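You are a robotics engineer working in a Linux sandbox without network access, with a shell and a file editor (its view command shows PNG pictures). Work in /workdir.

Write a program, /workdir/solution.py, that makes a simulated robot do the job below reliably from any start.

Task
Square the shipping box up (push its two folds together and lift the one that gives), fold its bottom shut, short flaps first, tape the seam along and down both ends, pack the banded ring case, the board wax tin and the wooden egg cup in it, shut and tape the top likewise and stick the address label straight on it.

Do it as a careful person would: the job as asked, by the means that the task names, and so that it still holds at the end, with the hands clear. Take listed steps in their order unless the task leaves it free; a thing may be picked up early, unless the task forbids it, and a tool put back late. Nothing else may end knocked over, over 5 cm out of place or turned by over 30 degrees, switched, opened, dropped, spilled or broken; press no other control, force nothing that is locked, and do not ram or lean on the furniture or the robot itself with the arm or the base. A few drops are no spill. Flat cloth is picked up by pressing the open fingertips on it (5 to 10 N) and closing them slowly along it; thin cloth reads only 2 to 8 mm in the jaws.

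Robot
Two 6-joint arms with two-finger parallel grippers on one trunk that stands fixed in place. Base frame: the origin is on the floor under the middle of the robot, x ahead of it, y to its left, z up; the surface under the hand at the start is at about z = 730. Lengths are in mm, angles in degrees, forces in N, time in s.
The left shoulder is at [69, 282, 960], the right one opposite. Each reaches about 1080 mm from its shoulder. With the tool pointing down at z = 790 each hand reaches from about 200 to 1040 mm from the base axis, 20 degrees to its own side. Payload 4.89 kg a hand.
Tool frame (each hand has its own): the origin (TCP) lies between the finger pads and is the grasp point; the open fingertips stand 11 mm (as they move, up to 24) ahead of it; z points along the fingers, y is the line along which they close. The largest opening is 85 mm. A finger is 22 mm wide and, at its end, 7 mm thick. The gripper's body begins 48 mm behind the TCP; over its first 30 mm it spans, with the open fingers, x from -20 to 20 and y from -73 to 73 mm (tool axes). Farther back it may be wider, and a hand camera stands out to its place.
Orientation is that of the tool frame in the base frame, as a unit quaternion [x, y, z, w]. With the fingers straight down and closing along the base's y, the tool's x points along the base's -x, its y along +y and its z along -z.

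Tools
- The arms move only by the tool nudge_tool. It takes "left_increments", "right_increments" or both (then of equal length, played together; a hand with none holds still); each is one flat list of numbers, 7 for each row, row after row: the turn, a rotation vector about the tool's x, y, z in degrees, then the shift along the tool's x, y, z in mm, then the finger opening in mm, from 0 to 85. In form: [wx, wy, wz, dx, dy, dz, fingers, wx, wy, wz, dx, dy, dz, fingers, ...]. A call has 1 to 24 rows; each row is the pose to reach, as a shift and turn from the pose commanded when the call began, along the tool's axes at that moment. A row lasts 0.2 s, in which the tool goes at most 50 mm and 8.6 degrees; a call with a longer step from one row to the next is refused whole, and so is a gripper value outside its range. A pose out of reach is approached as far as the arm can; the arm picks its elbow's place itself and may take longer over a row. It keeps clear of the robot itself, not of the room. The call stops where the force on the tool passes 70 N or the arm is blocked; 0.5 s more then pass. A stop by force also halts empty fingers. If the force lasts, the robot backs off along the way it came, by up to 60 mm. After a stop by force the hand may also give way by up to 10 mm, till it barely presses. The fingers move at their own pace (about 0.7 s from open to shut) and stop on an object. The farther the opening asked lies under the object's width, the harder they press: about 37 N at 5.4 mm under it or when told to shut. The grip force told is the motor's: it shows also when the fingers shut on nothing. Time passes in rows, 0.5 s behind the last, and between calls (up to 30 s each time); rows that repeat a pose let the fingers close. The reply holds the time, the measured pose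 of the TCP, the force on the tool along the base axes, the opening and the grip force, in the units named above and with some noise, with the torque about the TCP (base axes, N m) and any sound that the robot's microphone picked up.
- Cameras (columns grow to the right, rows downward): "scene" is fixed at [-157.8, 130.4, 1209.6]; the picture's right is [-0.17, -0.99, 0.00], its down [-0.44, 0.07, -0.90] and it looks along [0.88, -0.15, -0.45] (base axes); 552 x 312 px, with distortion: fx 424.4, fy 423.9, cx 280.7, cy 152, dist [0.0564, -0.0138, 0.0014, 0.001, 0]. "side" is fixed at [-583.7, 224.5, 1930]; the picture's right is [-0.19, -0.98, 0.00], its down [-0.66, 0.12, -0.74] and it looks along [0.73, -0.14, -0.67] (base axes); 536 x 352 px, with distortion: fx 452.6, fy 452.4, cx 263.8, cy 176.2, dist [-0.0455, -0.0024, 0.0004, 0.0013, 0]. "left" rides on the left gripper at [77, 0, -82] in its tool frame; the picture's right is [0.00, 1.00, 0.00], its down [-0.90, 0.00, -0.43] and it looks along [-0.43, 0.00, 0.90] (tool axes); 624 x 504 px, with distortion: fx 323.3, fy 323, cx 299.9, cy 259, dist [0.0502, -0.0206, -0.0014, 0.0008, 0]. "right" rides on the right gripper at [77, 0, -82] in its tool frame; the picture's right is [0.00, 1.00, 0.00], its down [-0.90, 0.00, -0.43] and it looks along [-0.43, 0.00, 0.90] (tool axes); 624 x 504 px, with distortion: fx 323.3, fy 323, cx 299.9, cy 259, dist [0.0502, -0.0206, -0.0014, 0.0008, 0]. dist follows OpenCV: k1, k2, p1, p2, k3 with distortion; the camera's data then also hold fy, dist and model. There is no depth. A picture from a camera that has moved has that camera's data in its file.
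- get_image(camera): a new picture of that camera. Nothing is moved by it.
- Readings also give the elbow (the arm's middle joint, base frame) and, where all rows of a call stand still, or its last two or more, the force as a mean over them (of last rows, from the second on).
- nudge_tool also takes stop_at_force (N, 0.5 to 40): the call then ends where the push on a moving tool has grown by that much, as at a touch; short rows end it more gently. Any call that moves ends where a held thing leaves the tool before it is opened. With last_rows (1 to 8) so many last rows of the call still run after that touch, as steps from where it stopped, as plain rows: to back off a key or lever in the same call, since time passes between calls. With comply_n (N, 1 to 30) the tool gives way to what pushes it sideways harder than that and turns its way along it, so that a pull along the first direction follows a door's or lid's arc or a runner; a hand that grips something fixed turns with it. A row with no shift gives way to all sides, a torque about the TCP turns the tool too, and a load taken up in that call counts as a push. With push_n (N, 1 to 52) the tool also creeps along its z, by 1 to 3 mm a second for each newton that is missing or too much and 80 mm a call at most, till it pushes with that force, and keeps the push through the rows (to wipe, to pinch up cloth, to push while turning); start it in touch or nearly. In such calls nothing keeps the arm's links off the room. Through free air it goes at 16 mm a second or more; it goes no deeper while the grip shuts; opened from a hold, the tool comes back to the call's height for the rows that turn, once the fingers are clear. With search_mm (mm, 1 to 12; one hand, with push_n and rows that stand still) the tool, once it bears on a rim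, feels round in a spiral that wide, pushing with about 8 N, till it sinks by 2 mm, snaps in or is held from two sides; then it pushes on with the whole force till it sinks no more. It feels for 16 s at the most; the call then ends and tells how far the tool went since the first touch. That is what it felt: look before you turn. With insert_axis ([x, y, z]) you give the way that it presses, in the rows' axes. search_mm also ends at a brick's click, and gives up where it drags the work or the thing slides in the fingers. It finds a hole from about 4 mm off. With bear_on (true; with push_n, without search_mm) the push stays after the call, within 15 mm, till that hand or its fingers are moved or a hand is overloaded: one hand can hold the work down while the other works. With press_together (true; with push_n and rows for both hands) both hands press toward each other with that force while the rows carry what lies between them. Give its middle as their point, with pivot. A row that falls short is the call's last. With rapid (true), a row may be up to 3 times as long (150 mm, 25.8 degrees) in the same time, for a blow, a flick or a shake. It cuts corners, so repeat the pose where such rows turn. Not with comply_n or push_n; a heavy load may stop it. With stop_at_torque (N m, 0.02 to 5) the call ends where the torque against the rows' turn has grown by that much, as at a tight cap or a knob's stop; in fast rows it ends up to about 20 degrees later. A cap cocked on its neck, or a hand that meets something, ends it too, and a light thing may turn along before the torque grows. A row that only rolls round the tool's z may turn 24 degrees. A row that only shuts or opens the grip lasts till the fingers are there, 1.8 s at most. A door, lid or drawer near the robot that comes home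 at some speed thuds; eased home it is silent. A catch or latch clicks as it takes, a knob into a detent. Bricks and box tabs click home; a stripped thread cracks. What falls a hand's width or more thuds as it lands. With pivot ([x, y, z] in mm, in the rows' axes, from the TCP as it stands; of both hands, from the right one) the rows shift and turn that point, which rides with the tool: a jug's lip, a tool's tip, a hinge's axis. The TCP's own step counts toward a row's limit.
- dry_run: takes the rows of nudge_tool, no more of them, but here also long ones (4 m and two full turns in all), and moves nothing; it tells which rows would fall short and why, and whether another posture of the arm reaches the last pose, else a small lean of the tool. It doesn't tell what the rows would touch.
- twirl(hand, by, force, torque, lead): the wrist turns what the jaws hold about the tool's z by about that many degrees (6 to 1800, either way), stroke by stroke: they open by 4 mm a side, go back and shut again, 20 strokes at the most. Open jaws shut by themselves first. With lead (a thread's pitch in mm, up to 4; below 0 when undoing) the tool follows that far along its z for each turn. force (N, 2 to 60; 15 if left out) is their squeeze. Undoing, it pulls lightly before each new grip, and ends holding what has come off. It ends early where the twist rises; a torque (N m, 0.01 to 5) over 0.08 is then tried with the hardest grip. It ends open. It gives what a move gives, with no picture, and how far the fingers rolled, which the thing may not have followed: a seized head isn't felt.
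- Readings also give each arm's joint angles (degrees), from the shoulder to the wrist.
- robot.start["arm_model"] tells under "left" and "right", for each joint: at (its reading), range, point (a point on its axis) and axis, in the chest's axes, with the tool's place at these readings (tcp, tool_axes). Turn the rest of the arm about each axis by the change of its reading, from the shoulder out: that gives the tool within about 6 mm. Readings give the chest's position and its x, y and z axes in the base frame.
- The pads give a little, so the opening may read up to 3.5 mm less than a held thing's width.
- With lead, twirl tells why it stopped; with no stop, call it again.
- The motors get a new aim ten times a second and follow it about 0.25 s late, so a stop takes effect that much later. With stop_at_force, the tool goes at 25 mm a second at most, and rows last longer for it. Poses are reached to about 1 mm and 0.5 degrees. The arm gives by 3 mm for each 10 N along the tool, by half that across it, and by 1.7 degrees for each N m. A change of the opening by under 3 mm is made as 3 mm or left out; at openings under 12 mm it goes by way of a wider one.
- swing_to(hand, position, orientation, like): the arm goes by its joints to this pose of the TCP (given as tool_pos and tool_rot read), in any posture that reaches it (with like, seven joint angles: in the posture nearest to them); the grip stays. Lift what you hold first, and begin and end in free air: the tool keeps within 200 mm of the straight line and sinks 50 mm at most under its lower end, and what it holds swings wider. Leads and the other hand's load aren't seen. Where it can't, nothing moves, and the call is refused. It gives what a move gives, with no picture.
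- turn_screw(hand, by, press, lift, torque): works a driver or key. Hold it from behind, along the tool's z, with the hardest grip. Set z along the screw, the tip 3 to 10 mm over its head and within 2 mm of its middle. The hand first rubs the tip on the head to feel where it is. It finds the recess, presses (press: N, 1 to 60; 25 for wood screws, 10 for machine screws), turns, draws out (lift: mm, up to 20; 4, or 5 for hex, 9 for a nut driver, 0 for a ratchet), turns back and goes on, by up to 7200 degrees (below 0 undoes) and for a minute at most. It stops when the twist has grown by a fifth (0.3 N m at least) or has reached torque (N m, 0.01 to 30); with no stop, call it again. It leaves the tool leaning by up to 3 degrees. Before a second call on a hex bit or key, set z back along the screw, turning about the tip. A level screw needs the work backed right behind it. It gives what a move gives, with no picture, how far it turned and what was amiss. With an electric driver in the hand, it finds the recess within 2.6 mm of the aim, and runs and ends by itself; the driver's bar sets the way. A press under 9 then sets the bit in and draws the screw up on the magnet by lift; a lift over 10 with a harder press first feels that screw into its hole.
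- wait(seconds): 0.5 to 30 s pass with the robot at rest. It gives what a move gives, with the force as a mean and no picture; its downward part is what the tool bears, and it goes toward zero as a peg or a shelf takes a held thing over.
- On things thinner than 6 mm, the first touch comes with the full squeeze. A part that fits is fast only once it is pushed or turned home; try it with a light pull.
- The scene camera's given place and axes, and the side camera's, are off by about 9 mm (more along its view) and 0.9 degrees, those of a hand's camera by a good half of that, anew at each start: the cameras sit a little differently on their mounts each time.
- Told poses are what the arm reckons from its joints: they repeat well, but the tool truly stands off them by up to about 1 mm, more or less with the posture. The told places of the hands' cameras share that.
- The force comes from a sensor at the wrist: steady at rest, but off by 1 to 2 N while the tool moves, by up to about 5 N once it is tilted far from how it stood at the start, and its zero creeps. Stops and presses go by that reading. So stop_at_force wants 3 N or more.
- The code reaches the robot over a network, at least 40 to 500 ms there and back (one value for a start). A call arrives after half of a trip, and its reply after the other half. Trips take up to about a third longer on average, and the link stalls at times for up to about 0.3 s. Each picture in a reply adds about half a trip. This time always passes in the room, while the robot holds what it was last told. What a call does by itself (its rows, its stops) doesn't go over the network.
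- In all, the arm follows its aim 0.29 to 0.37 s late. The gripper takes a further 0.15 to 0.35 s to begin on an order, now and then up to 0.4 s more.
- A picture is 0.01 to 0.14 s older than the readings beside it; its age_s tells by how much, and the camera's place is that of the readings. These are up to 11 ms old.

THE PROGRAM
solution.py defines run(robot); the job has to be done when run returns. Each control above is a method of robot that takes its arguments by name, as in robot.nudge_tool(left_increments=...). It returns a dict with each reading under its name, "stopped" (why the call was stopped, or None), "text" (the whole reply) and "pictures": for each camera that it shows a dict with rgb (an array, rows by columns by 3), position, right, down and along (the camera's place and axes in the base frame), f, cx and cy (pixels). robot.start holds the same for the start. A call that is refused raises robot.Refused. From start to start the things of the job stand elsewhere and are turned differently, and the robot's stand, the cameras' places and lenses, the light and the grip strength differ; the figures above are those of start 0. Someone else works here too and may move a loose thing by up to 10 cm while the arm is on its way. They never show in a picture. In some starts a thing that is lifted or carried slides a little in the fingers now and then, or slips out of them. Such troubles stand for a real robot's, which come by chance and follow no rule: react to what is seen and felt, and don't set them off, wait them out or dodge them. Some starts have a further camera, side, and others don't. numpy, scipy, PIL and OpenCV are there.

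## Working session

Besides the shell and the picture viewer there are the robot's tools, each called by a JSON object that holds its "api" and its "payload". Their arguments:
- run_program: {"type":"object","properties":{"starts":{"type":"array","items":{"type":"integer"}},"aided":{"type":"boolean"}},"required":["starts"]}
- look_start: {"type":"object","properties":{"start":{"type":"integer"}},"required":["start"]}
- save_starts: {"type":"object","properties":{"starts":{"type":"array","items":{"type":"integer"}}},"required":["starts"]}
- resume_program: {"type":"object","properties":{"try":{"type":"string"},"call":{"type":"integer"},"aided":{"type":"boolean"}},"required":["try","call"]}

Start 0 reads:
t: 0.0
left_tool_pos: [675.0, 328.1, 1068.0]
left_tool_rot: [0.0, 1.0, 0.0, 0.0]
left_wrist_force: [0.0, 0.0, 0.0]
left_ft_torque: [0.0, 0.0, 0.0]
left_gripper_width: 85.1
left_finger_force: 0.0
left_joint angles: [-4.0, 16.3, 0.0, 82.2, 98.5, 90.0, -3.9]
left_elbow: [180.2, 420.9, 1368.1]
right_tool_pos: [624.3, -205.0, 1003.5]
right_tool_rot: [0.0, 1.0, 0.0, 0.0]
right_wrist_force: [0.0, 0.0, 0.0]
right_ft_torque: [0.0, 0.0, 0.0]
right_gripper_width: 85.1
right_finger_force: 0.1
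right_joint angles: [8.1, 16.0, 0.0, 92.3, 108.3, 90.0, 8.1]
right_elbow: [174.9, -397.1, 1369.0]
chest position: [-0.1, 0.2, 960.1]
chest axes: [[1.0, -0.0002, 0.0], [0.0002, 1.0, 0.0], [0.0, 0.0, 1.0]]
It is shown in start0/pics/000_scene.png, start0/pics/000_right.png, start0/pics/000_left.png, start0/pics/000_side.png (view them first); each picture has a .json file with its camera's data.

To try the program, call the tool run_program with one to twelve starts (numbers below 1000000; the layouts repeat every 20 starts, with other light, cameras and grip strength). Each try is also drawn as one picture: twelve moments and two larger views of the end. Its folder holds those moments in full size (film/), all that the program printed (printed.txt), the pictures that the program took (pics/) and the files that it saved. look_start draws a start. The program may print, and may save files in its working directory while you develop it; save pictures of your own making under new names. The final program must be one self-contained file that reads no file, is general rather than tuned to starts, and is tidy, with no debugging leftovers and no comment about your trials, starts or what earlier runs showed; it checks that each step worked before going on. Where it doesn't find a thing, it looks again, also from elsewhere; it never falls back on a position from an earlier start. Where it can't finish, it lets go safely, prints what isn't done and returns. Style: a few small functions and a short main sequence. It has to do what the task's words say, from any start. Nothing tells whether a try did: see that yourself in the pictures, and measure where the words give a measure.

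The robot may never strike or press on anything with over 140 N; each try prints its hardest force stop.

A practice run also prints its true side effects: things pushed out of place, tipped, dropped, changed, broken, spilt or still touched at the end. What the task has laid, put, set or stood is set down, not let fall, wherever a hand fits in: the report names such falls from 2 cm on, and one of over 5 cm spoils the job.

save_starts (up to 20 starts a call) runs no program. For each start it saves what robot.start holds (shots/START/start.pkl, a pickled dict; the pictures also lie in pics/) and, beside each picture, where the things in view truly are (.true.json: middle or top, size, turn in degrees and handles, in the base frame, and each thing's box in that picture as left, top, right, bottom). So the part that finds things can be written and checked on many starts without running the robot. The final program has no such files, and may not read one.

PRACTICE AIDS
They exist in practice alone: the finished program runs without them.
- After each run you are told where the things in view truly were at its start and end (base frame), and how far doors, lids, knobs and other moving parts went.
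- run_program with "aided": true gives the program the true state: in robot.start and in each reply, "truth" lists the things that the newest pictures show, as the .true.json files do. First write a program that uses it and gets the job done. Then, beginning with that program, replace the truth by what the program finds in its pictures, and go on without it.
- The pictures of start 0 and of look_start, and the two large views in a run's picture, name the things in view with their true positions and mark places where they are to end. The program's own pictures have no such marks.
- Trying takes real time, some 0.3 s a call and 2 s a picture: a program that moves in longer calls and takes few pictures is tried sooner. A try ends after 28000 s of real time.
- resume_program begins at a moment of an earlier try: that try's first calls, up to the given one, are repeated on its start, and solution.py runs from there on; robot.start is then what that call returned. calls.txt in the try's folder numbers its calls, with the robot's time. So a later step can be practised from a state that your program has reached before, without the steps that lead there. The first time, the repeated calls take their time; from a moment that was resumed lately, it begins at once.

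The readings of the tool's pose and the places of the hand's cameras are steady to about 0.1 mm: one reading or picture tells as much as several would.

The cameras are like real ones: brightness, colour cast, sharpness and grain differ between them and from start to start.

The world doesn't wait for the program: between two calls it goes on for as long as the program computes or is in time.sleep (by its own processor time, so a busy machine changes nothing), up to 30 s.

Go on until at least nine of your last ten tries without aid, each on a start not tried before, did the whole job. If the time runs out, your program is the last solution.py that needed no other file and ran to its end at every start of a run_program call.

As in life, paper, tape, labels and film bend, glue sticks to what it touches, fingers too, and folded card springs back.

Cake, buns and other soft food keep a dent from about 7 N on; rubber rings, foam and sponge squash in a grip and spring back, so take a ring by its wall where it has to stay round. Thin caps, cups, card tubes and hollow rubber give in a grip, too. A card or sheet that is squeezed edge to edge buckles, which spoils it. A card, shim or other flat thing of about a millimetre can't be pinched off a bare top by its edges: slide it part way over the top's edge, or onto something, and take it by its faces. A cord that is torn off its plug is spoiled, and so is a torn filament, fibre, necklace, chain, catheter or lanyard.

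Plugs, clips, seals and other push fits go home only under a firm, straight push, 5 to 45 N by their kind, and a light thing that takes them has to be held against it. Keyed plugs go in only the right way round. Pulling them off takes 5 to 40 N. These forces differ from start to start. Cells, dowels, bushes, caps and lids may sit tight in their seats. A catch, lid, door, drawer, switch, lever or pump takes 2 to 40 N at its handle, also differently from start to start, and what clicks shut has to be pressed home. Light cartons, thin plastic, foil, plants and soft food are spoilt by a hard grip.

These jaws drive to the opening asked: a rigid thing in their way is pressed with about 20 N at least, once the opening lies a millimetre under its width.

```bash
cd /workdir && ls -laR . | head -50 && cat start0/pics/*.json; nproc; free -g; python3 -V
```

```text
.:
total 16
drwxr-xr-x  4 agent agent 4096 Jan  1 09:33 .
drwxr-xr-x 22 root  root  4096 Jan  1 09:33 ..
drwxr-xr-x  2 agent agent 4096 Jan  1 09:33 pics
drwxr-xr-x  3 agent agent 4096 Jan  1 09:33 start0

./pics:
total 8
drwxr-xr-x 2 agent agent 4096 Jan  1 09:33 .
drwxr-xr-x 4 agent agent 4096 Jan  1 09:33 ..

./start0:
total 12
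drwxr-xr-x 3 agent agent 4096 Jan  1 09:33 .
drwxr-xr-x 4 agent agent 4096 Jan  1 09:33 ..
drwxr-xr-x 2 agent agent 4096 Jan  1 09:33 pics

./start0/pics:
total 1472
drwxr-xr-x 2 agent agent   4096 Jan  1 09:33 .
drwxr-xr-x 3 agent agent   4096 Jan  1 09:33 ..
-rw-r--r-- 1 agent agent    274 Jan  1  1970 000_left.json
-rw-r--r-- 1 agent agent 460971 Jan  1  1970 000_left.png
-rw-r--r-- 1 agent agent    275 Jan  1  1970 000_right.json
-rw-r--r-- 1 agent agent 433785 Jan  1  1970 000_right.png
-rw-r--r-- 1 agent agent    275 Jan  1  1970 000_scene.json
-rw-r--r-- 1 agent agent 309980 Jan  1  1970 000_scene.png
-rw-r--r-- 1 agent agent    276 Jan  1  1970 000_side.json
-rw-r--r-- 1 agent agent 271731 Jan  1  1970 000_side.png
{"position": [598.5, 328.1, 1150.6], "right": [0.0005, 1.0, -0.0008], "down": [0.9027, -0.0001, 0.4302], "along": [0.4302, -0.0009, -0.9027], "f": 323.3, "cx": 299.9, "cy": 259.0, "fy": 323.0, "dist": [0.0502, -0.0206, -0.0014, 0.0008, 0], "model": "radial", "age_s": 0.049}{"position": [547.5, -204.6, 1085.8], "right": [0.0016, 1.0, -0.0006], "down": [0.9031, -0.0012, 0.4293], "along": [0.4293, -0.0012, -0.9031], "f": 323.3, "cx": 299.9, "cy": 259.0, "fy": 323.0, "dist": [0.0502, -0.0206, -0.0014, 0.0008, 0], "model": "radial", "age_s": 0.046}{"position": [-157.8, 130.4, 1209.6], "right": [-0.1655, -0.9862, 0.0], "down": [-0.4397, 0.0738, -0.8951], "along": [0.8828, -0.1482, -0.4458], "f": 424.4, "cx": 280.7, "cy": 152.0, "fy": 423.9, "dist": [0.0564, -0.0138, 0.0014, 0.001, 0], "model": "radial", "age_s": 0.094}{"position": [-583.7, 224.5, 1930.0], "right": [-0.1859, -0.9826, 0.0], "down": [-0.6556, 0.124, -0.7448], "along": [0.7318, -0.1385, -0.6673], "f": 452.6, "cx": 263.8, "cy": 176.2, "fy": 452.4, "dist": [-0.0455, -0.0024, 0.0004, 0.0013, 0], "model":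 "radial", "age_s": 0.086}2
               total        used        free      shared  buff/cache   available
Mem:               3           0           3           0           0           3
Swap:              0           0           0
Python 3.13.15
```

View /workdir/start0/pics/000_scene.png

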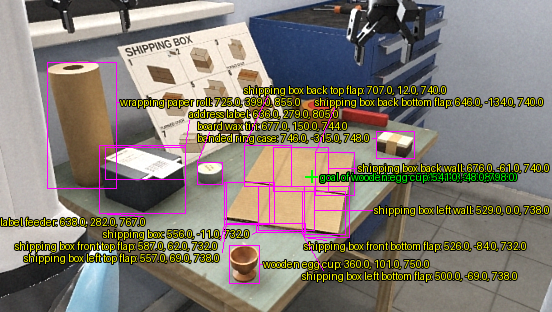

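View /workdir/start0/pics/000_right.png

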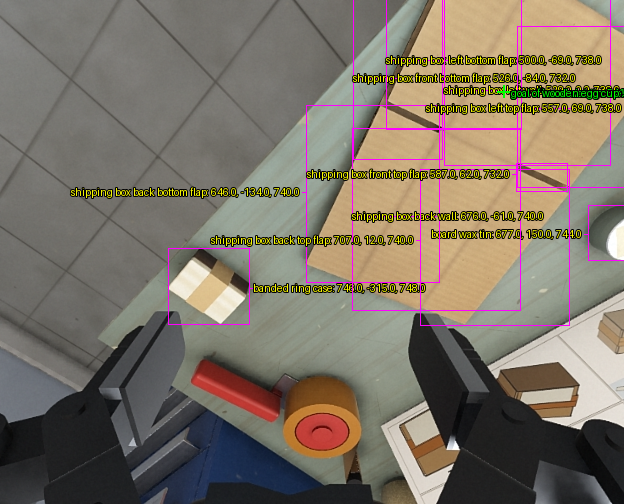

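View /workdir/start0/pics/000_left.png

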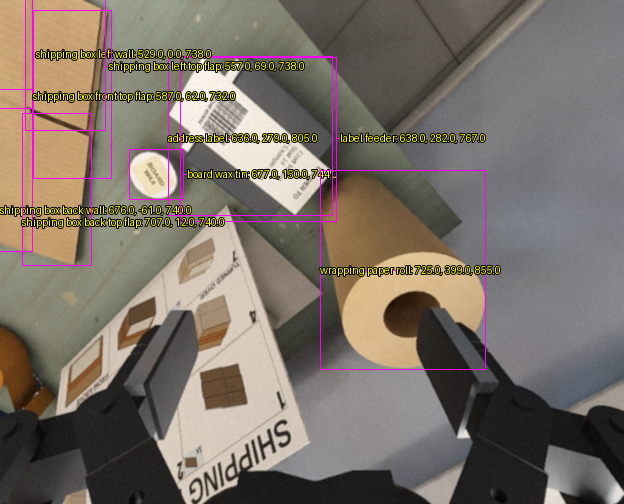

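View /workdir/start0/pics/000_side.png

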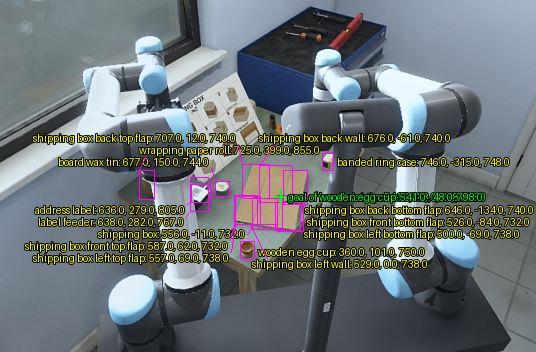

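{"api": "save_starts", "payload": {"starts": [0,1,2,3,4,5,6,7,8,9,10,11,12,13,14,15,16,17,18,19]}}

```text
shots/0: start.pkl, pics/000_scene.true.json, pics/000_right.true.json, pics/000_left.true.json, pics/000_side.true.json
shots/1: start.pkl, pics/000_scene.true.json, pics/000_right.true.json, pics/000_left.true.json, pics/000_side.true.json
shots/2: start.pkl, pics/000_scene.true.json, pics/000_right.true.json, pics/000_left.true.json, pics/000_side.true.json
shots/3: start.pkl, pics/000_scene.true.json, pics/000_right.true.json, pics/000_left.true.json, pics/000_side.true.json
shots/4: start.pkl, pics/000_scene.true.json, pics/000_right.true.json, pics/000_left.true.json, pics/000_side.true.json
shots/5: start.pkl, pics/000_scene.true.json, pics/000_right.true.json, pics/000_left.true.json, pics/000_side.true.json
shots/6: start.pkl, pics/000_scene.true.json, pics/000_right.true.json, pics/000_left.true.json, pics/000_side.true.json
shots/7: start.pkl, pics/000_scene.true.json, pics/000_right.true.json, pics/000_left.true.json, pics/000_side.true.json
shots/8: start.pkl, pics/000_scene.true.json, pics/000_right.true.json, pics/000_left.true.json, pics/000_side.true.json
shots/9: start.pkl, pics/000_scene.true.json, pics/000_right.true.json, pics/000_left.true.json, pics/000_side.true.json
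shots/10: start.pkl, pics/000_scene.true.json, pics/000_right.true.json, pics/000_left.true.json, pics/000_side.true.json
shots/11: start.pkl, pics/000_scene.true.json, pics/000_right.true.json, pics/000_left.true.json, pics/000_side.true.json
shots/12: start.pkl, pics/000_scene.true.json, pics/000_right.true.json, pics/000_left.true.json, pics/000_side.true.json
shots/13: start.pkl, pics/000_scene.true.json, pics/000_right.true.json, pics/000_left.true.json, pics/000_side.true.json
shots/14: start.pkl, pics/000_scene.true.json, pics/000_right.true.json, pics/000_left.true.json, pics/000_side.true.json
shots/15: start.pkl, pics/000_scene.true.json, pics/000_right.true.json, pics/000_left.true.json, pics/000_side.true.json
shots/16: start.pkl, pics/000_scene.true.json, pics/000_right.true.json, pics/000_left.true.json, pics/000_side.true.json
shots/17: start.pkl, pics/000_scene.true.json, pics/000_right.true.json, pics/000_left.true.json, pics/000_side.true.json
shots/18: start.pkl, pics/000_scene.true.json, pics/000_right.true.json, pics/000_left.true.json, pics/000_side.true.json
shots/19: start.pkl, pics/000_scene.true.json, pics/000_right.true.json, pics/000_left.true.json, pics/000_side.true.json
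```

```bash
cd /workdir && ls -R shots/0 && cat shots/0/pics/000_scene.true.json; echo; python3 -c "
import pickle
s=pickle.load(open('shots/0/start.pkl','rb'))
for k,v in s.items():
    if k=='pictures':
        for c,p in v.items(): print(c,{a:(b if a!='rgb' else b.shape) for a,b in p.items()})
    else: print(k,':',v)
"
```

```text
shots/0:
pics
start.pkl

shots/0/pics:
000_left.json
000_left.png
000_left.true.json
000_right.json
000_right.png
000_right.true.json
000_scene.json
000_scene.png
000_scene.true.json
000_side.json
000_side.png
000_side.true.json
{"time_s": 0.0, "things": [{"name": "shipping box", "centre": [556.0, -11.0, 732.0], "size": [190.0, 91.0, 4.0], "yaw": -23.0, "tilt": 0, "foot_top_z": [730.0, 733.0], "box": [256, 223, 305, 232]}, {"name": "banded ring case", "centre": [746.0, -315.0, 748.0], "size": [76.0, 50.0, 37.0], "yaw": -132.0, "tilt": 0, "foot_top_z": [730.0, 767.0], "box": [376, 131, 414, 158]}, {"name": "shipping box inside", "top": [541.0, -48.0, 798.0], "size": [178.0, 118.0], "yaw": -23.0}, {"name": "board wax tin", "centre": [677.0, 150.0, 744.0], "size": [56.0, 56.0, 28.0], "yaw": 23.0, "tilt": 0, "foot_top_z": [730.0, 758.0], "box": [197, 162, 222, 184]}, {"name": "wooden egg cup", "centre": [360.0, 101.0, 750.0], "size": [46.0, 45.0, 40.0], "yaw": -85.0, "tilt": 0, "foot_top_z": [730.0, 770.0], "box": [229, 245, 259, 283]}, {"name": "address label", "centre": [636.0, 279.0, 805.0], "size": [62.0, 160.0, 0.0], "yaw": -40.0, "tilt": 0, "foot_top_z": [804.0, 806.0], "box": [105, 147, 185, 179]}, {"name": "wrapping paper roll", "centre": [725.0, 399.0, 855.0], "size": [92.0, 92.0, 250.0], "yaw": -45.0, "tilt": 0, "foot_top_z": [730.0, 980.0], "box": [47, 62, 116, 188]}, {"name": "shipping box back bottom flap", "centre": [646.0, -134.0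, 740.0], "handles": [[665.0, -169.0, 740.0]], "moves": "turns", "axis": [0.92, -0.38, 0.0], "pivot": [659.0, -103.0, 740.0], "now": 0.0, "shut_open": [90.0, 0.0], "box": [315, 152, 354, 195]}, {"name": "shipping box back wall", "centre": [676.0, -61.0, 740.0], "moves": "turns", "axis": [-0.38, -0.92, 0.0], "pivot": [764.0, -98.0, 738.0], "now": 178.0, "shut_open": [90.0, 0.0], "box": [273, 147, 328, 191]}, {"name": "label feeder", "centre": [638.0, 282.0, 767.0], "size": [120.0, 118.0, 75.0], "yaw": -40.0, "tilt": 0, "foot_top_z": [730.0, 805.0], "box": [99, 145, 185, 213]}, {"name": "shipping box front bottom flap", "centre": [526.0, -84.0, 732.0], "handles": [[488.0, -95.0, 732.0]], "moves": "turns", "axis": [-0.92, 0.38, 0.0], "pivot": [539.0, -53.0, 732.0], "now": 0.0, "shut_open": [90.0, 0.0], "box": [304, 186, 349, 237]}, {"name": "shipping box left bottom flap", "centre": [500.0, -69.0, 738.0], "handles": [[509.0, -100.0, 739.0]], "moves": "turns", "axis": [0.92, -0.38, 0.03], "pivot": [513.0, -38.0, 738.0], "now": 0.0, "shut_open": [90.0, 0.0], "box": [302, 191, 345, 234]}, {"name": "shipping box left wall", "centre": [529.0, 0.0, 738.0], "moves": "turns", "axis": [-0.38, -0.92, 0.0], "pivot": [589.0, -25.0, 738.0], "now": 2.0, "shut_open": [90.0, 0.0], "box": [258, 186, 314, 230]}, {"name": "shipping box back top flap", "centre": [707.0, 12.0, 740.0], "handles": [[716.0, 35.0, 740.0]], "moves": "turns", "axis": [-0.92, 0.38, 0.0], "pivot": [694.0, -19.0, 740.0], "now": 0.0, "shut_open": [90.0, 0.0], "box": [244, 145, 291, 186]}, {"name": "shipping box front top flap", "centre": [587.0, 62.0, 732.0], "handles": [[596.0, 84.0, 732.0]], "moves": "turns", "axis": [0.92, -0.38, 0.0], "pivot": [574.0, 31.0, 732.0], "now": 0.0, "shut_open": [90.0, 0.0], "box": [224, 182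, 269, 224]}, {"name": "shipping box left top flap", "centre": [557.0, 69.0, 738.0], "handles": [[567.0, 92.0, 738.0]], "moves": "turns", "axis": [-0.92, 0.38, -0.03], "pivot": [545.0, 39.0, 738.0], "now": 0.0, "shut_open": [90.0, 0.0], "box": [226, 182, 274, 223]}]}
stopped : None
text : t: 0.0
left_tool_pos: [675.0, 328.1, 1068.0]
left_tool_rot: [0.0, 1.0, 0.0, 0.0]
left_wrist_force: [0.0, 0.0, 0.0]
left_ft_torque: [0.0, 0.0, 0.0]
left_gripper_width: 85.1
left_finger_force: 0.0
left_joint angles: [-4.0, 16.3, 0.0, 82.2, 98.5, 90.0, -3.9]
left_elbow: [180.2, 420.9, 1368.1]
right_tool_pos: [624.3, -205.0, 1003.5]
right_tool_rot: [0.0, 1.0, 0.0, 0.0]
right_wrist_force: [0.0, 0.0, 0.0]
right_ft_torque: [0.0, 0.0, 0.0]
right_gripper_width: 85.1
right_finger_force: 0.1
right_joint angles: [8.1, 16.0, 0.0, 92.3, 108.3, 90.0, 8.1]
right_elbow: [174.9, -397.1, 1369.0]
chest position: [-0.1, 0.2, 960.1]
chest axes: [[1.0, -0.0002, 0.0], [0.0002, 1.0, 0.0], [0.0, 0.0, 1.0]]
t : 0.0
left_tool_pos : [675.0, 328.1, 1068.0]
left_tool_rot : [0.0, 1.0, 0.0, 0.0]
left_wrist_force : [0.0, 0.0, 0.0]
left_ft_torque : [0.0, 0.0, 0.0]
left_gripper_width : 85.1
left_finger_force : 0.0
left_joint angles : [-4.0, 16.3, 0.0, 82.2, 98.5, 90.0, -3.9]
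left_elbow : [180.2, 420.9, 1368.1]
right_tool_pos : [624.3, -205.0, 1003.5]
right_tool_rot : [0.0, 1.0, 0.0, 0.0]
right_wrist_force : [0.0, 0.0, 0.0]
right_ft_torque : [0.0, 0.0, 0.0]
right_gripper_width : 85.1
right_finger_force : 0.1
right_joint angles : [8.1, 16.0, 0.0, 92.3, 108.3, 90.0, 8.1]
right_elbow : [174.9, -397.1, 1369.0]
chest position : [-0.1, 0.2, 960.1]
chest axes : [[1.0, -0.0002, 0.0], [0.0002, 1.0, 0.0], [0.0, 0.0, 1.0]]
scene {'position': array([-157.8,  130.4, 1209.6]), 'right': array([-0.1655, -0.9862,  0.    ]), 'down': array([-0.4397,  0.0738, -0.8951]), 'along': array([ 0.8828, -0.1482, -0.4458]), 'f': 424.4, 'cx': 280.7, 'cy': 152.0, 'fy': 423.9, 'dist': array([ 0.0564, -0.0138,  0.0014,  0.001 ,  0.    ]), 'model': 'radial', 'age_s': 0.094, 'rgb': (312, 552, 3)}
right {'position': array([ 547.5, -204.6, 1085.8]), 'right': array([ 1.6e-03,  1.0e+00, -6.0e-04]), 'down': array([ 0.9031, -0.0012,  0.4293]), 'along': array([ 0.4293, -0.0012, -0.9031]), 'f': 323.3, 'cx': 299.9, 'cy': 259.0, 'fy': 323.0, 'dist': array([ 0.0502, -0.0206, -0.0014,  0.0008,  0.    ]), 'model': 'radial', 'age_s': 0.046, 'rgb': (504, 624, 3)}
left {'position': array([ 598.5,  328.1, 1150.6]), 'right': array([ 5.e-04,  1.e+00, -8.e-04]), 'down': array([ 9.027e-01, -1.000e-04,  4.302e-01]), 'along': array([ 4.302e-01, -9.000e-04, -9.027e-01]), 'f': 323.3, 'cx': 299.9, 'cy': 259.0, 'fy': 323.0, 'dist': array([ 0.0502, -0.0206, -0.0014,  0.0008,  0.    ]), 'model': 'radial', 'age_s': 0.049, 'rgb': (504, 624, 3)}
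side {'position': array([-583.7,  224.5, 1930. ]), 'right': array([-0.1859, -0.9826,  0.    ]), 'down': array([-0.6556,  0.124 , -0.7448]), 'along': array([ 0.7318, -0.1385, -0.6673]), 'f': 452.6, 'cx': 263.8, 'cy': 176.2, 'fy': 452.4, 'dist': array([-0.0455, -0.0024,  0.0004,  0.0013,  0.    ]), 'model': 'radial', 'age_s': 0.086, 'rgb': (352, 536, 3)}
arm_model : {'left': {'at': [-3.95, 16.3, 0.0, 82.17, 98.49, 89.98, -3.9], 'range': [[-170.0, 170.0], [-95.0, 112.0], [0.0, 0.0], [2.0, 164.0], [-66.0, 273.0], [-170.0, 170.0], [-175.0, 175.0]], 'point': [[60.0, 420.0, 0.0], [69.5, 282.3, 0.0], [69.5, 282.3, 0.0], [179.5, 421.2, 407.9], [566.3, 448.0, 350.1], [575.1, 321.3, 350.1], [674.9, 328.1, 250.2]], 'axis': [[0.0, 0.0, -1.0], [-0.069, 0.9976, 0.0], [0.0, 0.0, 0.0], [-0.069, 0.9976, 0.0], [0.069, -0.9976, 0.0], [0.9976, 0.069, 0.0002], [-0.0002, 0.0003, 1.0]], 'slides': [False, False, False, False, False, False, False], 'tcp': [674.9, 328.1, 108.1], 'tool_axes': [[-1.0, -0.0009, -0.0002], [-0.0009, 1.0, -0.0003], [0.0002, -0.0003, -1.0]]}, 'right': {'at': [8.06, 15.96, 0.0, 92.32, 108.25, 90.0, 8.07], 'range': [[-170.0, 170.0], [-95.0, 112.0], [0.0, 0.0], [2.0, 164.0], [-66.0, 273.0], [-170.0, 170.0], [-175.0, 175.0]], 'point': [[60.0, -420.0, 0.0], [40.7, -283.4, 0.0], [40.7, -283.4, 0.0], [174.7, -396.7, 408.6], [543.3, -344.5, 285.7], [525.5, -218.8, 285.7], [624.4, -204.8, 185.6]], 'axis': [[0.0, 0.0, 1.0], [-0.1402, 0.9901, 0.0], [0.0, 0.0, 0.0], [-0.1402, 0.9901, 0.0], [0.1402, -0.9901, 0.0], [-0.9901, -0.1402, 0.0006], [-0.0006, -0.0001, -1.0]], 'slides': [False, False, False, False, False, False, False], 'tcp': [624.3, -204.8, 43.6], 'tool_axes': [[-1.0, 0.0001, 0.0006], [0.0001, 1.0, -0.0001], [-0.0006, -0.0001, -1.0]]}}
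```

```bash
cd /workdir && mkdir -p dev tmp && cat > dev/mont.py <<'E'
import sys, cv2, numpy as np
def mont(files, out, cols, scale=1.0, labels=None):
    ims=[cv2.imread(f) if isinstance(f,str) else f for f in files]
    ims=[cv2.resize(i,None,fx=scale,fy=scale,interpolation=cv2.INTER_CUBIC if scale>1 else cv2.INTER_AREA) for i in ims]
    h=max(i.shape[0] for i in ims); w=max(i.shape[1] for i in ims)
    rows=(len(ims)+cols-1)//cols
    M=np.zeros((rows*h,cols*w,3),np.uint8)
    for k,i in enumerate(ims):
        r,c=divmod(k,cols)
        M[r*h:r*h+i.shape[0],c*w:c*w+i.shape[1]]=i
        t=labels[k] if labels else (files[k][-24:] if isinstance(files[k],str) else str(k))
        cv2.putText(M,t,(c*w+3,r*h+14),0,0.45,(0,0,0),3);cv2.putText(M,t,(c*w+3,r*h+14),0,0.45,(0,255,255),1)
    cv2.imwrite(out,M)
if __name__=='__main__':
    mont(sys.argv[4:],sys.argv[1],int(sys.argv[2]),float(sys.argv[3]))
E
python3 dev/mont.py tmp/a.png 3 1 $(for i in 0 1 2 3 4 5 6 7 8 9 10 11; do echo shots/$i/pics/000_scene.png; done)
python3 dev/mont.py tmp/b.png 3 1 $(for i in 12 13 14 15 16 17 18 19; do echo shots/$i/pics/000_scene.png; done)
python3 - <<'E'
import json,glob
for i in range(20):
    d={}
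    for f in glob.glob(f'shots/{i}/pics/*.true.json'):
        for t in json.load(open(f))['things']: d[t['name']]=t
    print('---',i)
    for n,t in d.items():
        if 'flap' in n or 'wall' in n: continue
        print('  ',n,t.get('centre',t.get('top')),t.get('size'),t.get('yaw'),t.get('foot_top_z'))
E
```

```text
--- 0
   shipping box [556.0, -11.0, 732.0] [190.0, 91.0, 4.0] -23.0 [730.0, 733.0]
   banded ring case [746.0, -315.0, 748.0] [76.0, 50.0, 37.0] -132.0 [730.0, 767.0]
   shipping box inside [541.0, -48.0, 798.0] [178.0, 118.0] -23.0 None
   board wax tin [677.0, 150.0, 744.0] [56.0, 56.0, 28.0] 23.0 [730.0, 758.0]
   wooden egg cup [360.0, 101.0, 750.0] [46.0, 45.0, 40.0] -85.0 [730.0, 770.0]
   address label [636.0, 279.0, 805.0] [62.0, 160.0, 0.0] -40.0 [804.0, 806.0]
   wrapping paper roll [725.0, 399.0, 855.0] [92.0, 92.0, 250.0] -45.0 [730.0, 980.0]
   label feeder [638.0, 282.0, 767.0] [120.0, 118.0, 75.0] -40.0 [730.0, 805.0]
--- 1
   shipping box [676.0, -64.0, 732.0] [190.0, 91.0, 4.0] -62.0 [730.0, 733.0]
   banded ring case [822.0, -325.0, 748.0] [76.0, 50.0, 37.0] -31.0 [730.0, 767.0]
   shipping box inside [641.0, -83.0, 798.0] [178.0, 118.0] -62.0 None
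   board wax tin [531.0, 116.0, 744.0] [56.0, 56.0, 28.0] -154.0 [730.0, 758.0]
   wooden egg cup [397.0, 134.0, 750.0] [46.0, 45.0, 40.0] -46.0 [730.0, 770.0]
   address label [587.0, 259.0, 805.0] [62.0, 160.0, 0.0] -33.0 [804.0, 806.0]
   label feeder [588.0, 262.0, 767.0] [120.0, 118.0, 75.0] -33.0 [730.0, 805.0]
   wrapping paper roll [760.0, 435.0, 855.0] [92.0, 92.0, 250.0] -45.0 [730.0, 980.0]
--- 2
   shipping box [680.0, -149.0, 732.0] [190.0, 91.0, 4.0] -81.0 [730.0, 733.0]
   banded ring case [888.0, -304.0, 748.0] [76.0, 50.0, 37.0] 36.0 [730.0, 767.0]
   shipping box inside [641.0, -156.0, 798.0] [178.0, 118.0] -81.0 None
   board wax tin [641.0, 27.0, 744.0] [56.0, 56.0, 28.0] -130.0 [730.0, 758.0]
   wooden egg cup [471.0, -64.0, 750.0] [46.0, 45.0, 40.0] -77.0 [730.0, 770.0]
   address label [670.0, 166.0, 805.0] [62.0, 160.0, 0.0] -51.0 [804.0, 806.0]
   wrapping paper roll [760.0, 293.0, 855.0] [92.0, 92.0, 250.0] -45.0 [730.0, 980.0]
   label feeder [672.0, 168.0, 767.0] [120.0, 118.0, 75.0] -51.0 [730.0, 805.0]
--- 3
   shipping box [697.0, 25.0, 732.0] [190.0, 91.0, 4.0] -45.0 [730.0, 733.0]
   banded ring case [868.0, -218.0, 748.0] [76.0, 50.0, 37.0] 39.0 [730.0, 767.0]
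   shipping box inside [668.0, -3.0, 798.0] [178.0, 118.0] -45.0 None
   board wax tin [619.0, 155.0, 744.0] [56.0, 56.0, 28.0] -90.0 [730.0, 758.0]
   wooden egg cup [433.0, 173.0, 750.0] [46.0, 45.0, 40.0] -14.0 [730.0, 770.0]
   address label [677.0, 303.0, 805.0] [62.0, 160.0, 0.0] -45.0 [804.0, 806.0]
   label feeder [680.0, 305.0, 767.0] [120.0, 118.0, 75.0] -45.0 [730.0, 805.0]
   wrapping paper roll [796.0, 470.0, 855.0] [92.0, 92.0, 250.0] -45.0 [730.0, 980.0]
   packing leaflet [982.0, 204.0, 863.0] [420.0, 193.0, 265.0] -45.0 [730.0, 995.0]
--- 4
   shipping box [593.0, -102.0, 732.0] [190.0, 91.0, 4.0] -68.0 [730.0, 733.0]
   banded ring case [788.0, -449.0, 748.0] [76.0, 50.0, 37.0] 166.0 [730.0, 767.0]
   shipping box inside [556.0, -117.0, 798.0] [178.0, 118.0] -68.0 None
   board wax tin [734.0, 55.0, 744.0] [56.0, 56.0, 28.0] -180.0 [730.0, 758.0]
   wooden egg cup [401.0, -3.0, 750.0] [46.0, 45.0, 40.0] -129.0 [730.0, 770.0]
   address label [605.0, 126.0, 805.0] [62.0, 160.0, 0.0] -58.0 [804.0, 806.0]
   wrapping paper roll [760.0, 293.0, 855.0] [92.0, 92.0, 250.0] -45.0 [730.0, 980.0]
   label feeder [608.0, 128.0, 767.0] [120.0, 118.0, 75.0] -58.0 [730.0, 805.0]
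--- 5
   shipping box [657.0, -137.0, 732.0] [190.0, 91.0, 4.0] -19.0 [730.0, 733.0]
   banded ring case [860.0, -388.0, 748.0] [76.0, 50.0, 37.0] 4.0 [730.0, 767.0]
   shipping box inside [644.0, -175.0, 798.0] [178.0, 118.0] -19.0 None
   board wax tin [456.0, -15.0, 744.0] [56.0, 56.0, 28.0] 59.0 [730.0, 758.0]
   wooden egg cup [520.0, 79.0, 750.0] [46.0, 45.0, 40.0] 169.0 [730.0, 770.0]
   address label [640.0, 159.0, 805.0] [62.0, 160.0, 0.0] -49.0 [804.0, 806.0]
   label feeder [642.0, 161.0, 767.0] [120.0, 118.0, 75.0] -49.0 [730.0, 805.0]
   wrapping paper roll [796.0, 329.0, 855.0] [92.0, 92.0, 250.0] -45.0 [730.0, 980.0]
--- 6
   shipping box [661.0, -11.0, 732.0] [190.0, 91.0, 4.0] -45.0 [730.0, 733.0]
   banded ring case [776.0, -290.0, 748.0] [76.0, 50.0, 37.0] 97.0 [730.0, 767.0]
   shipping box inside [633.0, -39.0, 798.0] [178.0, 118.0] -45.0 None
   board wax tin [576.0, 168.0, 744.0] [56.0, 56.0, 28.0] -44.0 [730.0, 758.0]
   wooden egg cup [507.0, 97.0, 750.0] [46.0, 45.0, 40.0] 45.0 [730.0, 770.0]
   address label [642.0, 267.0, 805.0] [62.0, 160.0, 0.0] -45.0 [804.0, 806.0]
   wrapping paper roll [760.0, 435.0, 855.0] [92.0, 92.0, 250.0] -45.0 [730.0, 980.0]
   label feeder [644.0, 269.0, 767.0] [120.0, 118.0, 75.0] -45.0 [730.0, 805.0]
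   packing leaflet [947.0, 169.0, 863.0] [420.0, 193.0, 265.0] -45.0 [730.0, 995.0]
--- 7
   shipping box [640.0, 17.0, 732.0] [190.0, 91.0, 4.0] -60.0 [730.0, 733.0]
   banded ring case [872.0, -371.0, 748.0] [76.0, 50.0, 37.0] -71.0 [730.0, 767.0]
   shipping box inside [606.0, -3.0, 798.0] [178.0, 118.0] -60.0 None
   board wax tin [480.0, 115.0, 744.0] [56.0, 56.0, 28.0] 84.0 [730.0, 758.0]
   wooden egg cup [539.0, 216.0, 750.0] [46.0, 45.0, 40.0] 129.0 [730.0, 770.0]
   address label [680.0, 264.0, 805.0] [62.0, 160.0, 0.0] -22.0 [804.0, 806.0]
   label feeder [681.0, 267.0, 767.0] [120.0, 118.0, 75.0] -22.0 [730.0, 805.0]
--- 8
   shipping box [709.0, -36.0, 732.0] [190.0, 91.0, 4.0] 151.0 [730.0, 733.0]
   banded ring case [843.0, -352.0, 748.0] [76.0, 50.0, 37.0] 113.0 [730.0, 767.0]
   shipping box inside [728.0, -2.0, 798.0] [178.0, 118.0] 151.0 None
   board wax tin [397.0, 128.0, 744.0] [56.0, 56.0, 28.0] -70.0 [730.0, 758.0]
   wooden egg cup [454.0, 208.0, 750.0] [46.0, 45.0, 40.0] 156.0 [730.0, 770.0]
   address label [642.0, 267.0, 805.0] [62.0, 160.0, 0.0] -45.0 [804.0, 806.0]
   label feeder [644.0, 269.0, 767.0] [120.0, 118.0, 75.0] -45.0 [730.0, 805.0]
   wrapping paper roll [760.0, 435.0, 855.0] [92.0, 92.0, 250.0] -45.0 [730.0, 980.0]
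   packing leaflet [947.0, 169.0, 863.0] [420.0, 193.0, 265.0] -45.0 [730.0, 995.0]
--- 9
   shipping box [663.0, 3.0, 732.0] [190.0, 91.0, 4.0] -18.0 [730.0, 733.0]
   banded ring case [718.0, -217.0, 748.0] [76.0, 50.0, 37.0] -5.0 [730.0, 767.0]
   shipping box inside [651.0, -34.0, 798.0] [178.0, 118.0] -18.0 None
   board wax tin [464.0, 35.0, 744.0] [56.0, 56.0, 28.0] -106.0 [730.0, 758.0]
   wooden egg cup [513.0, 124.0, 750.0] [46.0, 45.0, 40.0] 177.0 [730.0, 770.0]
   address label [585.0, 274.0, 805.0] [62.0, 160.0, 0.0] -46.0 [804.0, 806.0]
   wrapping paper roll [725.0, 399.0, 855.0] [92.0, 92.0, 250.0] -45.0 [730.0, 980.0]
   label feeder [587.0, 276.0, 767.0] [120.0, 118.0, 75.0] -46.0 [730.0, 805.0]
--- 10
   shipping box [809.0, -72.0, 732.0] [190.0, 91.0, 4.0] -66.0 [730.0, 733.0]
   banded ring case [897.0, -331.0, 748.0] [76.0, 50.0, 37.0] 162.0 [730.0, 767.0]
   shipping box inside [773.0, -88.0, 798.0] [178.0, 118.0] -66.0 None
   board wax tin [706.0, 67.0, 744.0] [56.0, 56.0, 28.0] -43.0 [730.0, 758.0]
   wooden egg cup [554.0, 60.0, 750.0] [46.0, 45.0, 40.0] 150.0 [730.0, 770.0]
   address label [707.0, 228.0, 805.0] [62.0, 160.0, 0.0] -45.0 [804.0, 806.0]
   label feeder [710.0, 230.0, 767.0] [120.0, 118.0, 75.0] -45.0 [730.0, 805.0]
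   wrapping paper roll [866.0, 399.0, 855.0] [92.0, 92.0, 250.0] -45.0 [730.0, 980.0]
--- 11
   shipping box [626.0, -142.0, 732.0] [190.0, 91.0, 4.0] -46.0 [730.0, 733.0]
   banded ring case [816.0, -342.0, 748.0] [76.0, 50.0, 37.0] 27.0 [730.0, 767.0]
   shipping box inside [598.0, -169.0, 798.0] [178.0, 118.0] -46.0 None
   board wax tin [459.0, -43.0, 744.0] [56.0, 56.0, 28.0] 125.0 [730.0, 758.0]
   wooden egg cup [418.0, 32.0, 750.0] [46.0, 45.0, 40.0] 80.0 [730.0, 770.0]
   address label [545.0, 87.0, 805.0] [62.0, 160.0, 0.0] -51.0 [804.0, 806.0]
   label feeder [547.0, 89.0, 767.0] [120.0, 118.0, 75.0] -51.0 [730.0, 805.0]
   wrapping paper roll [725.0, 329.0, 855.0] [92.0, 92.0, 250.0] -45.0 [730.0, 980.0]
   red tape gun [944.0, -281.0, 759.0] [307.0, 125.0, 58.0] 55.0 [730.0, 788.0]
--- 12
   shipping box [613.0, 3.0, 732.0] [190.0, 91.0, 4.0] -82.0 [730.0, 733.0]
   banded ring case [777.0, -242.0, 748.0] [76.0, 50.0, 37.0] 65.0 [730.0, 767.0]
   shipping box inside [574.0, -2.0, 798.0] [178.0, 118.0] -82.0 None
   board wax tin [469.0, 143.0, 744.0] [56.0, 56.0, 28.0] 78.0 [730.0, 758.0]
   wooden egg cup [785.0, 84.0, 750.0] [46.0, 45.0, 40.0] 27.0 [730.0, 770.0]
   address label [575.0, 231.0, 805.0] [62.0, 160.0, 0.0] -55.0 [804.0, 806.0]
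   wrapping paper roll [725.0, 399.0, 855.0] [92.0, 92.0, 250.0] -45.0 [730.0, 980.0]
   label feeder [578.0, 233.0, 767.0] [120.0, 118.0, 75.0] -55.0 [730.0, 805.0]
   red tape gun [925.0, -213.0, 759.0] [307.0, 125.0, 58.0] 51.0 [730.0, 788.0]
   packing leaflet [917.0, 180.0, 863.0] [420.0, 193.0, 265.0] -40.0 [730.0, 995.0]
--- 13
   shipping box [605.0, -118.0, 732.0] [190.0, 91.0, 4.0] -59.0 [730.0, 733.0]
   banded ring case [786.0, -78.0, 748.0] [76.0, 50.0, 37.0] 35.0 [730.0, 767.0]
   shipping box inside [571.0, -138.0, 798.0] [178.0, 118.0] -59.0 None
   board wax tin [391.0, 15.0, 744.0] [56.0, 56.0, 28.0] -123.0 [730.0, 758.0]
   wooden egg cup [508.0, 105.0, 750.0] [46.0, 45.0, 40.0] -148.0 [730.0, 770.0]
   address label [597.0, 233.0, 805.0] [62.0, 160.0, 0.0] -43.0 [804.0, 806.0]
   wrapping paper roll [690.0, 364.0, 855.0] [92.0, 92.0, 250.0] -45.0 [730.0, 980.0]
   label feeder [599.0, 235.0, 767.0] [120.0, 118.0, 75.0] -43.0 [730.0, 805.0]
   packing leaflet [896.0, 120.0, 863.0] [420.0, 193.0, 265.0] -42.0 [730.0, 995.0]
--- 14
   shipping box [696.0, -46.0, 732.0] [190.0, 91.0, 4.0] -45.0 [730.0, 733.0]
   banded ring case [817.0, -322.0, 748.0] [76.0, 50.0, 37.0] -46.0 [730.0, 767.0]
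   shipping box inside [668.0, -74.0, 798.0] [178.0, 118.0] -45.0 None
   board wax tin [611.0, 69.0, 744.0] [56.0, 56.0, 28.0] 108.0 [730.0, 758.0]
   wooden egg cup [544.0, 203.0, 750.0] [46.0, 45.0, 40.0] 95.0 [730.0, 770.0]
   address label [677.0, 232.0, 805.0] [62.0, 160.0, 0.0] -45.0 [804.0, 806.0]
   label feeder [680.0, 234.0, 767.0] [120.0, 118.0, 75.0] -45.0 [730.0, 805.0]
   wrapping paper roll [796.0, 399.0, 855.0] [92.0, 92.0, 250.0] -45.0 [730.0, 980.0]
--- 15
   shipping box [510.0, -138.0, 732.0] [190.0, 91.0, 4.0] -18.0 [730.0, 733.0]
   banded ring case [736.0, -335.0, 748.0] [76.0, 50.0, 37.0] 78.0 [730.0, 767.0]
   shipping box inside [498.0, -176.0, 798.0] [178.0, 118.0] -18.0 None
   board wax tin [365.0, -44.0, 744.0] [56.0, 56.0, 28.0] 17.0 [730.0, 758.0]
   wooden egg cup [706.0, -6.0, 750.0] [46.0, 45.0, 40.0] -80.0 [730.0, 770.0]
   address label [568.0, 136.0, 805.0] [62.0, 160.0, 0.0] -46.0 [804.0, 806.0]
   label feeder [570.0, 138.0, 767.0] [120.0, 118.0, 75.0] -46.0 [730.0, 805.0]
   wrapping paper roll [689.0, 293.0, 855.0] [92.0, 92.0, 250.0] -45.0 [730.0, 980.0]
   red tape gun [852.0, -352.0, 759.0] [307.0, 125.0, 58.0] 67.0 [730.0, 788.0]
--- 16
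   shipping box [758.0, -128.0, 732.0] [190.0, 91.0, 4.0] -10.0 [730.0, 733.0]
   banded ring case [905.0, -397.0, 748.0] [76.0, 50.0, 37.0] 116.0 [730.0, 767.0]
   shipping box inside [751.0, -167.0, 798.0] [178.0, 118.0] -10.0 None
   board wax tin [663.0, 93.0, 744.0] [56.0, 56.0, 28.0] 159.0 [730.0, 758.0]
   wooden egg cup [541.0, 84.0, 750.0] [46.0, 45.0, 40.0] -130.0 [730.0, 770.0]
   address label [702.0, 229.0, 805.0] [62.0, 160.0, 0.0] -38.0 [804.0, 806.0]
   wrapping paper roll [831.0, 364.0, 855.0] [92.0, 92.0, 250.0] -45.0 [730.0, 980.0]
   label feeder [704.0, 232.0, 767.0] [120.0, 118.0, 75.0] -38.0 [730.0, 805.0]
--- 17
   shipping box [665.0, -72.0, 732.0] [190.0, 91.0, 4.0] -57.0 [730.0, 733.0]
   banded ring case [809.0, -316.0, 748.0] [76.0, 50.0, 37.0] 31.0 [730.0, 767.0]
   shipping box inside [631.0, -94.0, 798.0] [178.0, 118.0] -57.0 None
   board wax tin [447.0, 114.0, 744.0] [56.0, 56.0, 28.0] -141.0 [730.0, 758.0]
   wooden egg cup [662.0, 127.0, 750.0] [46.0, 45.0, 40.0] 118.0 [730.0, 770.0]
   address label [623.0, 260.0, 805.0] [62.0, 160.0, 0.0] -48.0 [804.0, 806.0]
   label feeder [625.0, 262.0, 767.0] [120.0, 118.0, 75.0] -48.0 [730.0, 805.0]
   wrapping paper roll [725.0, 399.0, 855.0] [92.0, 92.0, 250.0] -45.0 [730.0, 980.0]
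   packing leaflet [921.0, 140.0, 863.0] [420.0, 193.0, 265.0] -45.0 [730.0, 995.0]
--- 18
   shipping box [662.0, -86.0, 732.0] [190.0, 91.0, 4.0] 41.0 [730.0, 733.0]
   banded ring case [815.0, -169.0, 748.0] [76.0, 50.0, 37.0] 37.0 [730.0, 767.0]
   shipping box inside [688.0, -116.0, 798.0] [178.0, 118.0] 41.0 None
   board wax tin [407.0, 19.0, 744.0] [56.0, 56.0, 28.0] 37.0 [730.0, 758.0]
   wooden egg cup [497.0, 51.0, 750.0] [46.0, 45.0, 40.0] -173.0 [730.0, 770.0]
   address label [587.0, 177.0, 805.0] [62.0, 160.0, 0.0] -42.0 [804.0, 806.0]
   label feeder [589.0, 179.0, 767.0] [120.0, 118.0, 75.0] -42.0 [730.0, 805.0]
   wrapping paper roll [725.0, 399.0, 855.0] [92.0, 92.0, 250.0] -45.0 [730.0, 980.0]
   red tape gun [886.0, -242.0, 759.0] [307.0, 125.0, 58.0] 58.0 [730.0, 788.0]
--- 19
   shipping box [604.0, 27.0, 732.0] [190.0, 91.0, 4.0] -49.0 [730.0, 733.0]
   banded ring case [787.0, -282.0, 748.0] [76.0, 50.0, 37.0] 157.0 [730.0, 767.0]
   shipping box inside [574.0, 1.0, 798.0] [178.0, 118.0] -49.0 None
   board wax tin [450.0, 136.0, 744.0] [56.0, 56.0, 28.0] 25.0 [730.0, 758.0]
   wooden egg cup [730.0, 129.0, 750.0] [46.0, 45.0, 40.0] -149.0 [730.0, 770.0]
   address label [636.0, 287.0, 805.0] [62.0, 160.0, 0.0] -42.0 [804.0, 806.0]
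   label feeder [638.0, 290.0, 767.0] [120.0, 118.0, 75.0] -42.0 [730.0, 805.0]
   wrapping paper roll [760.0, 435.0, 855.0] [92.0, 92.0, 250.0] -45.0 [730.0, 980.0]
```

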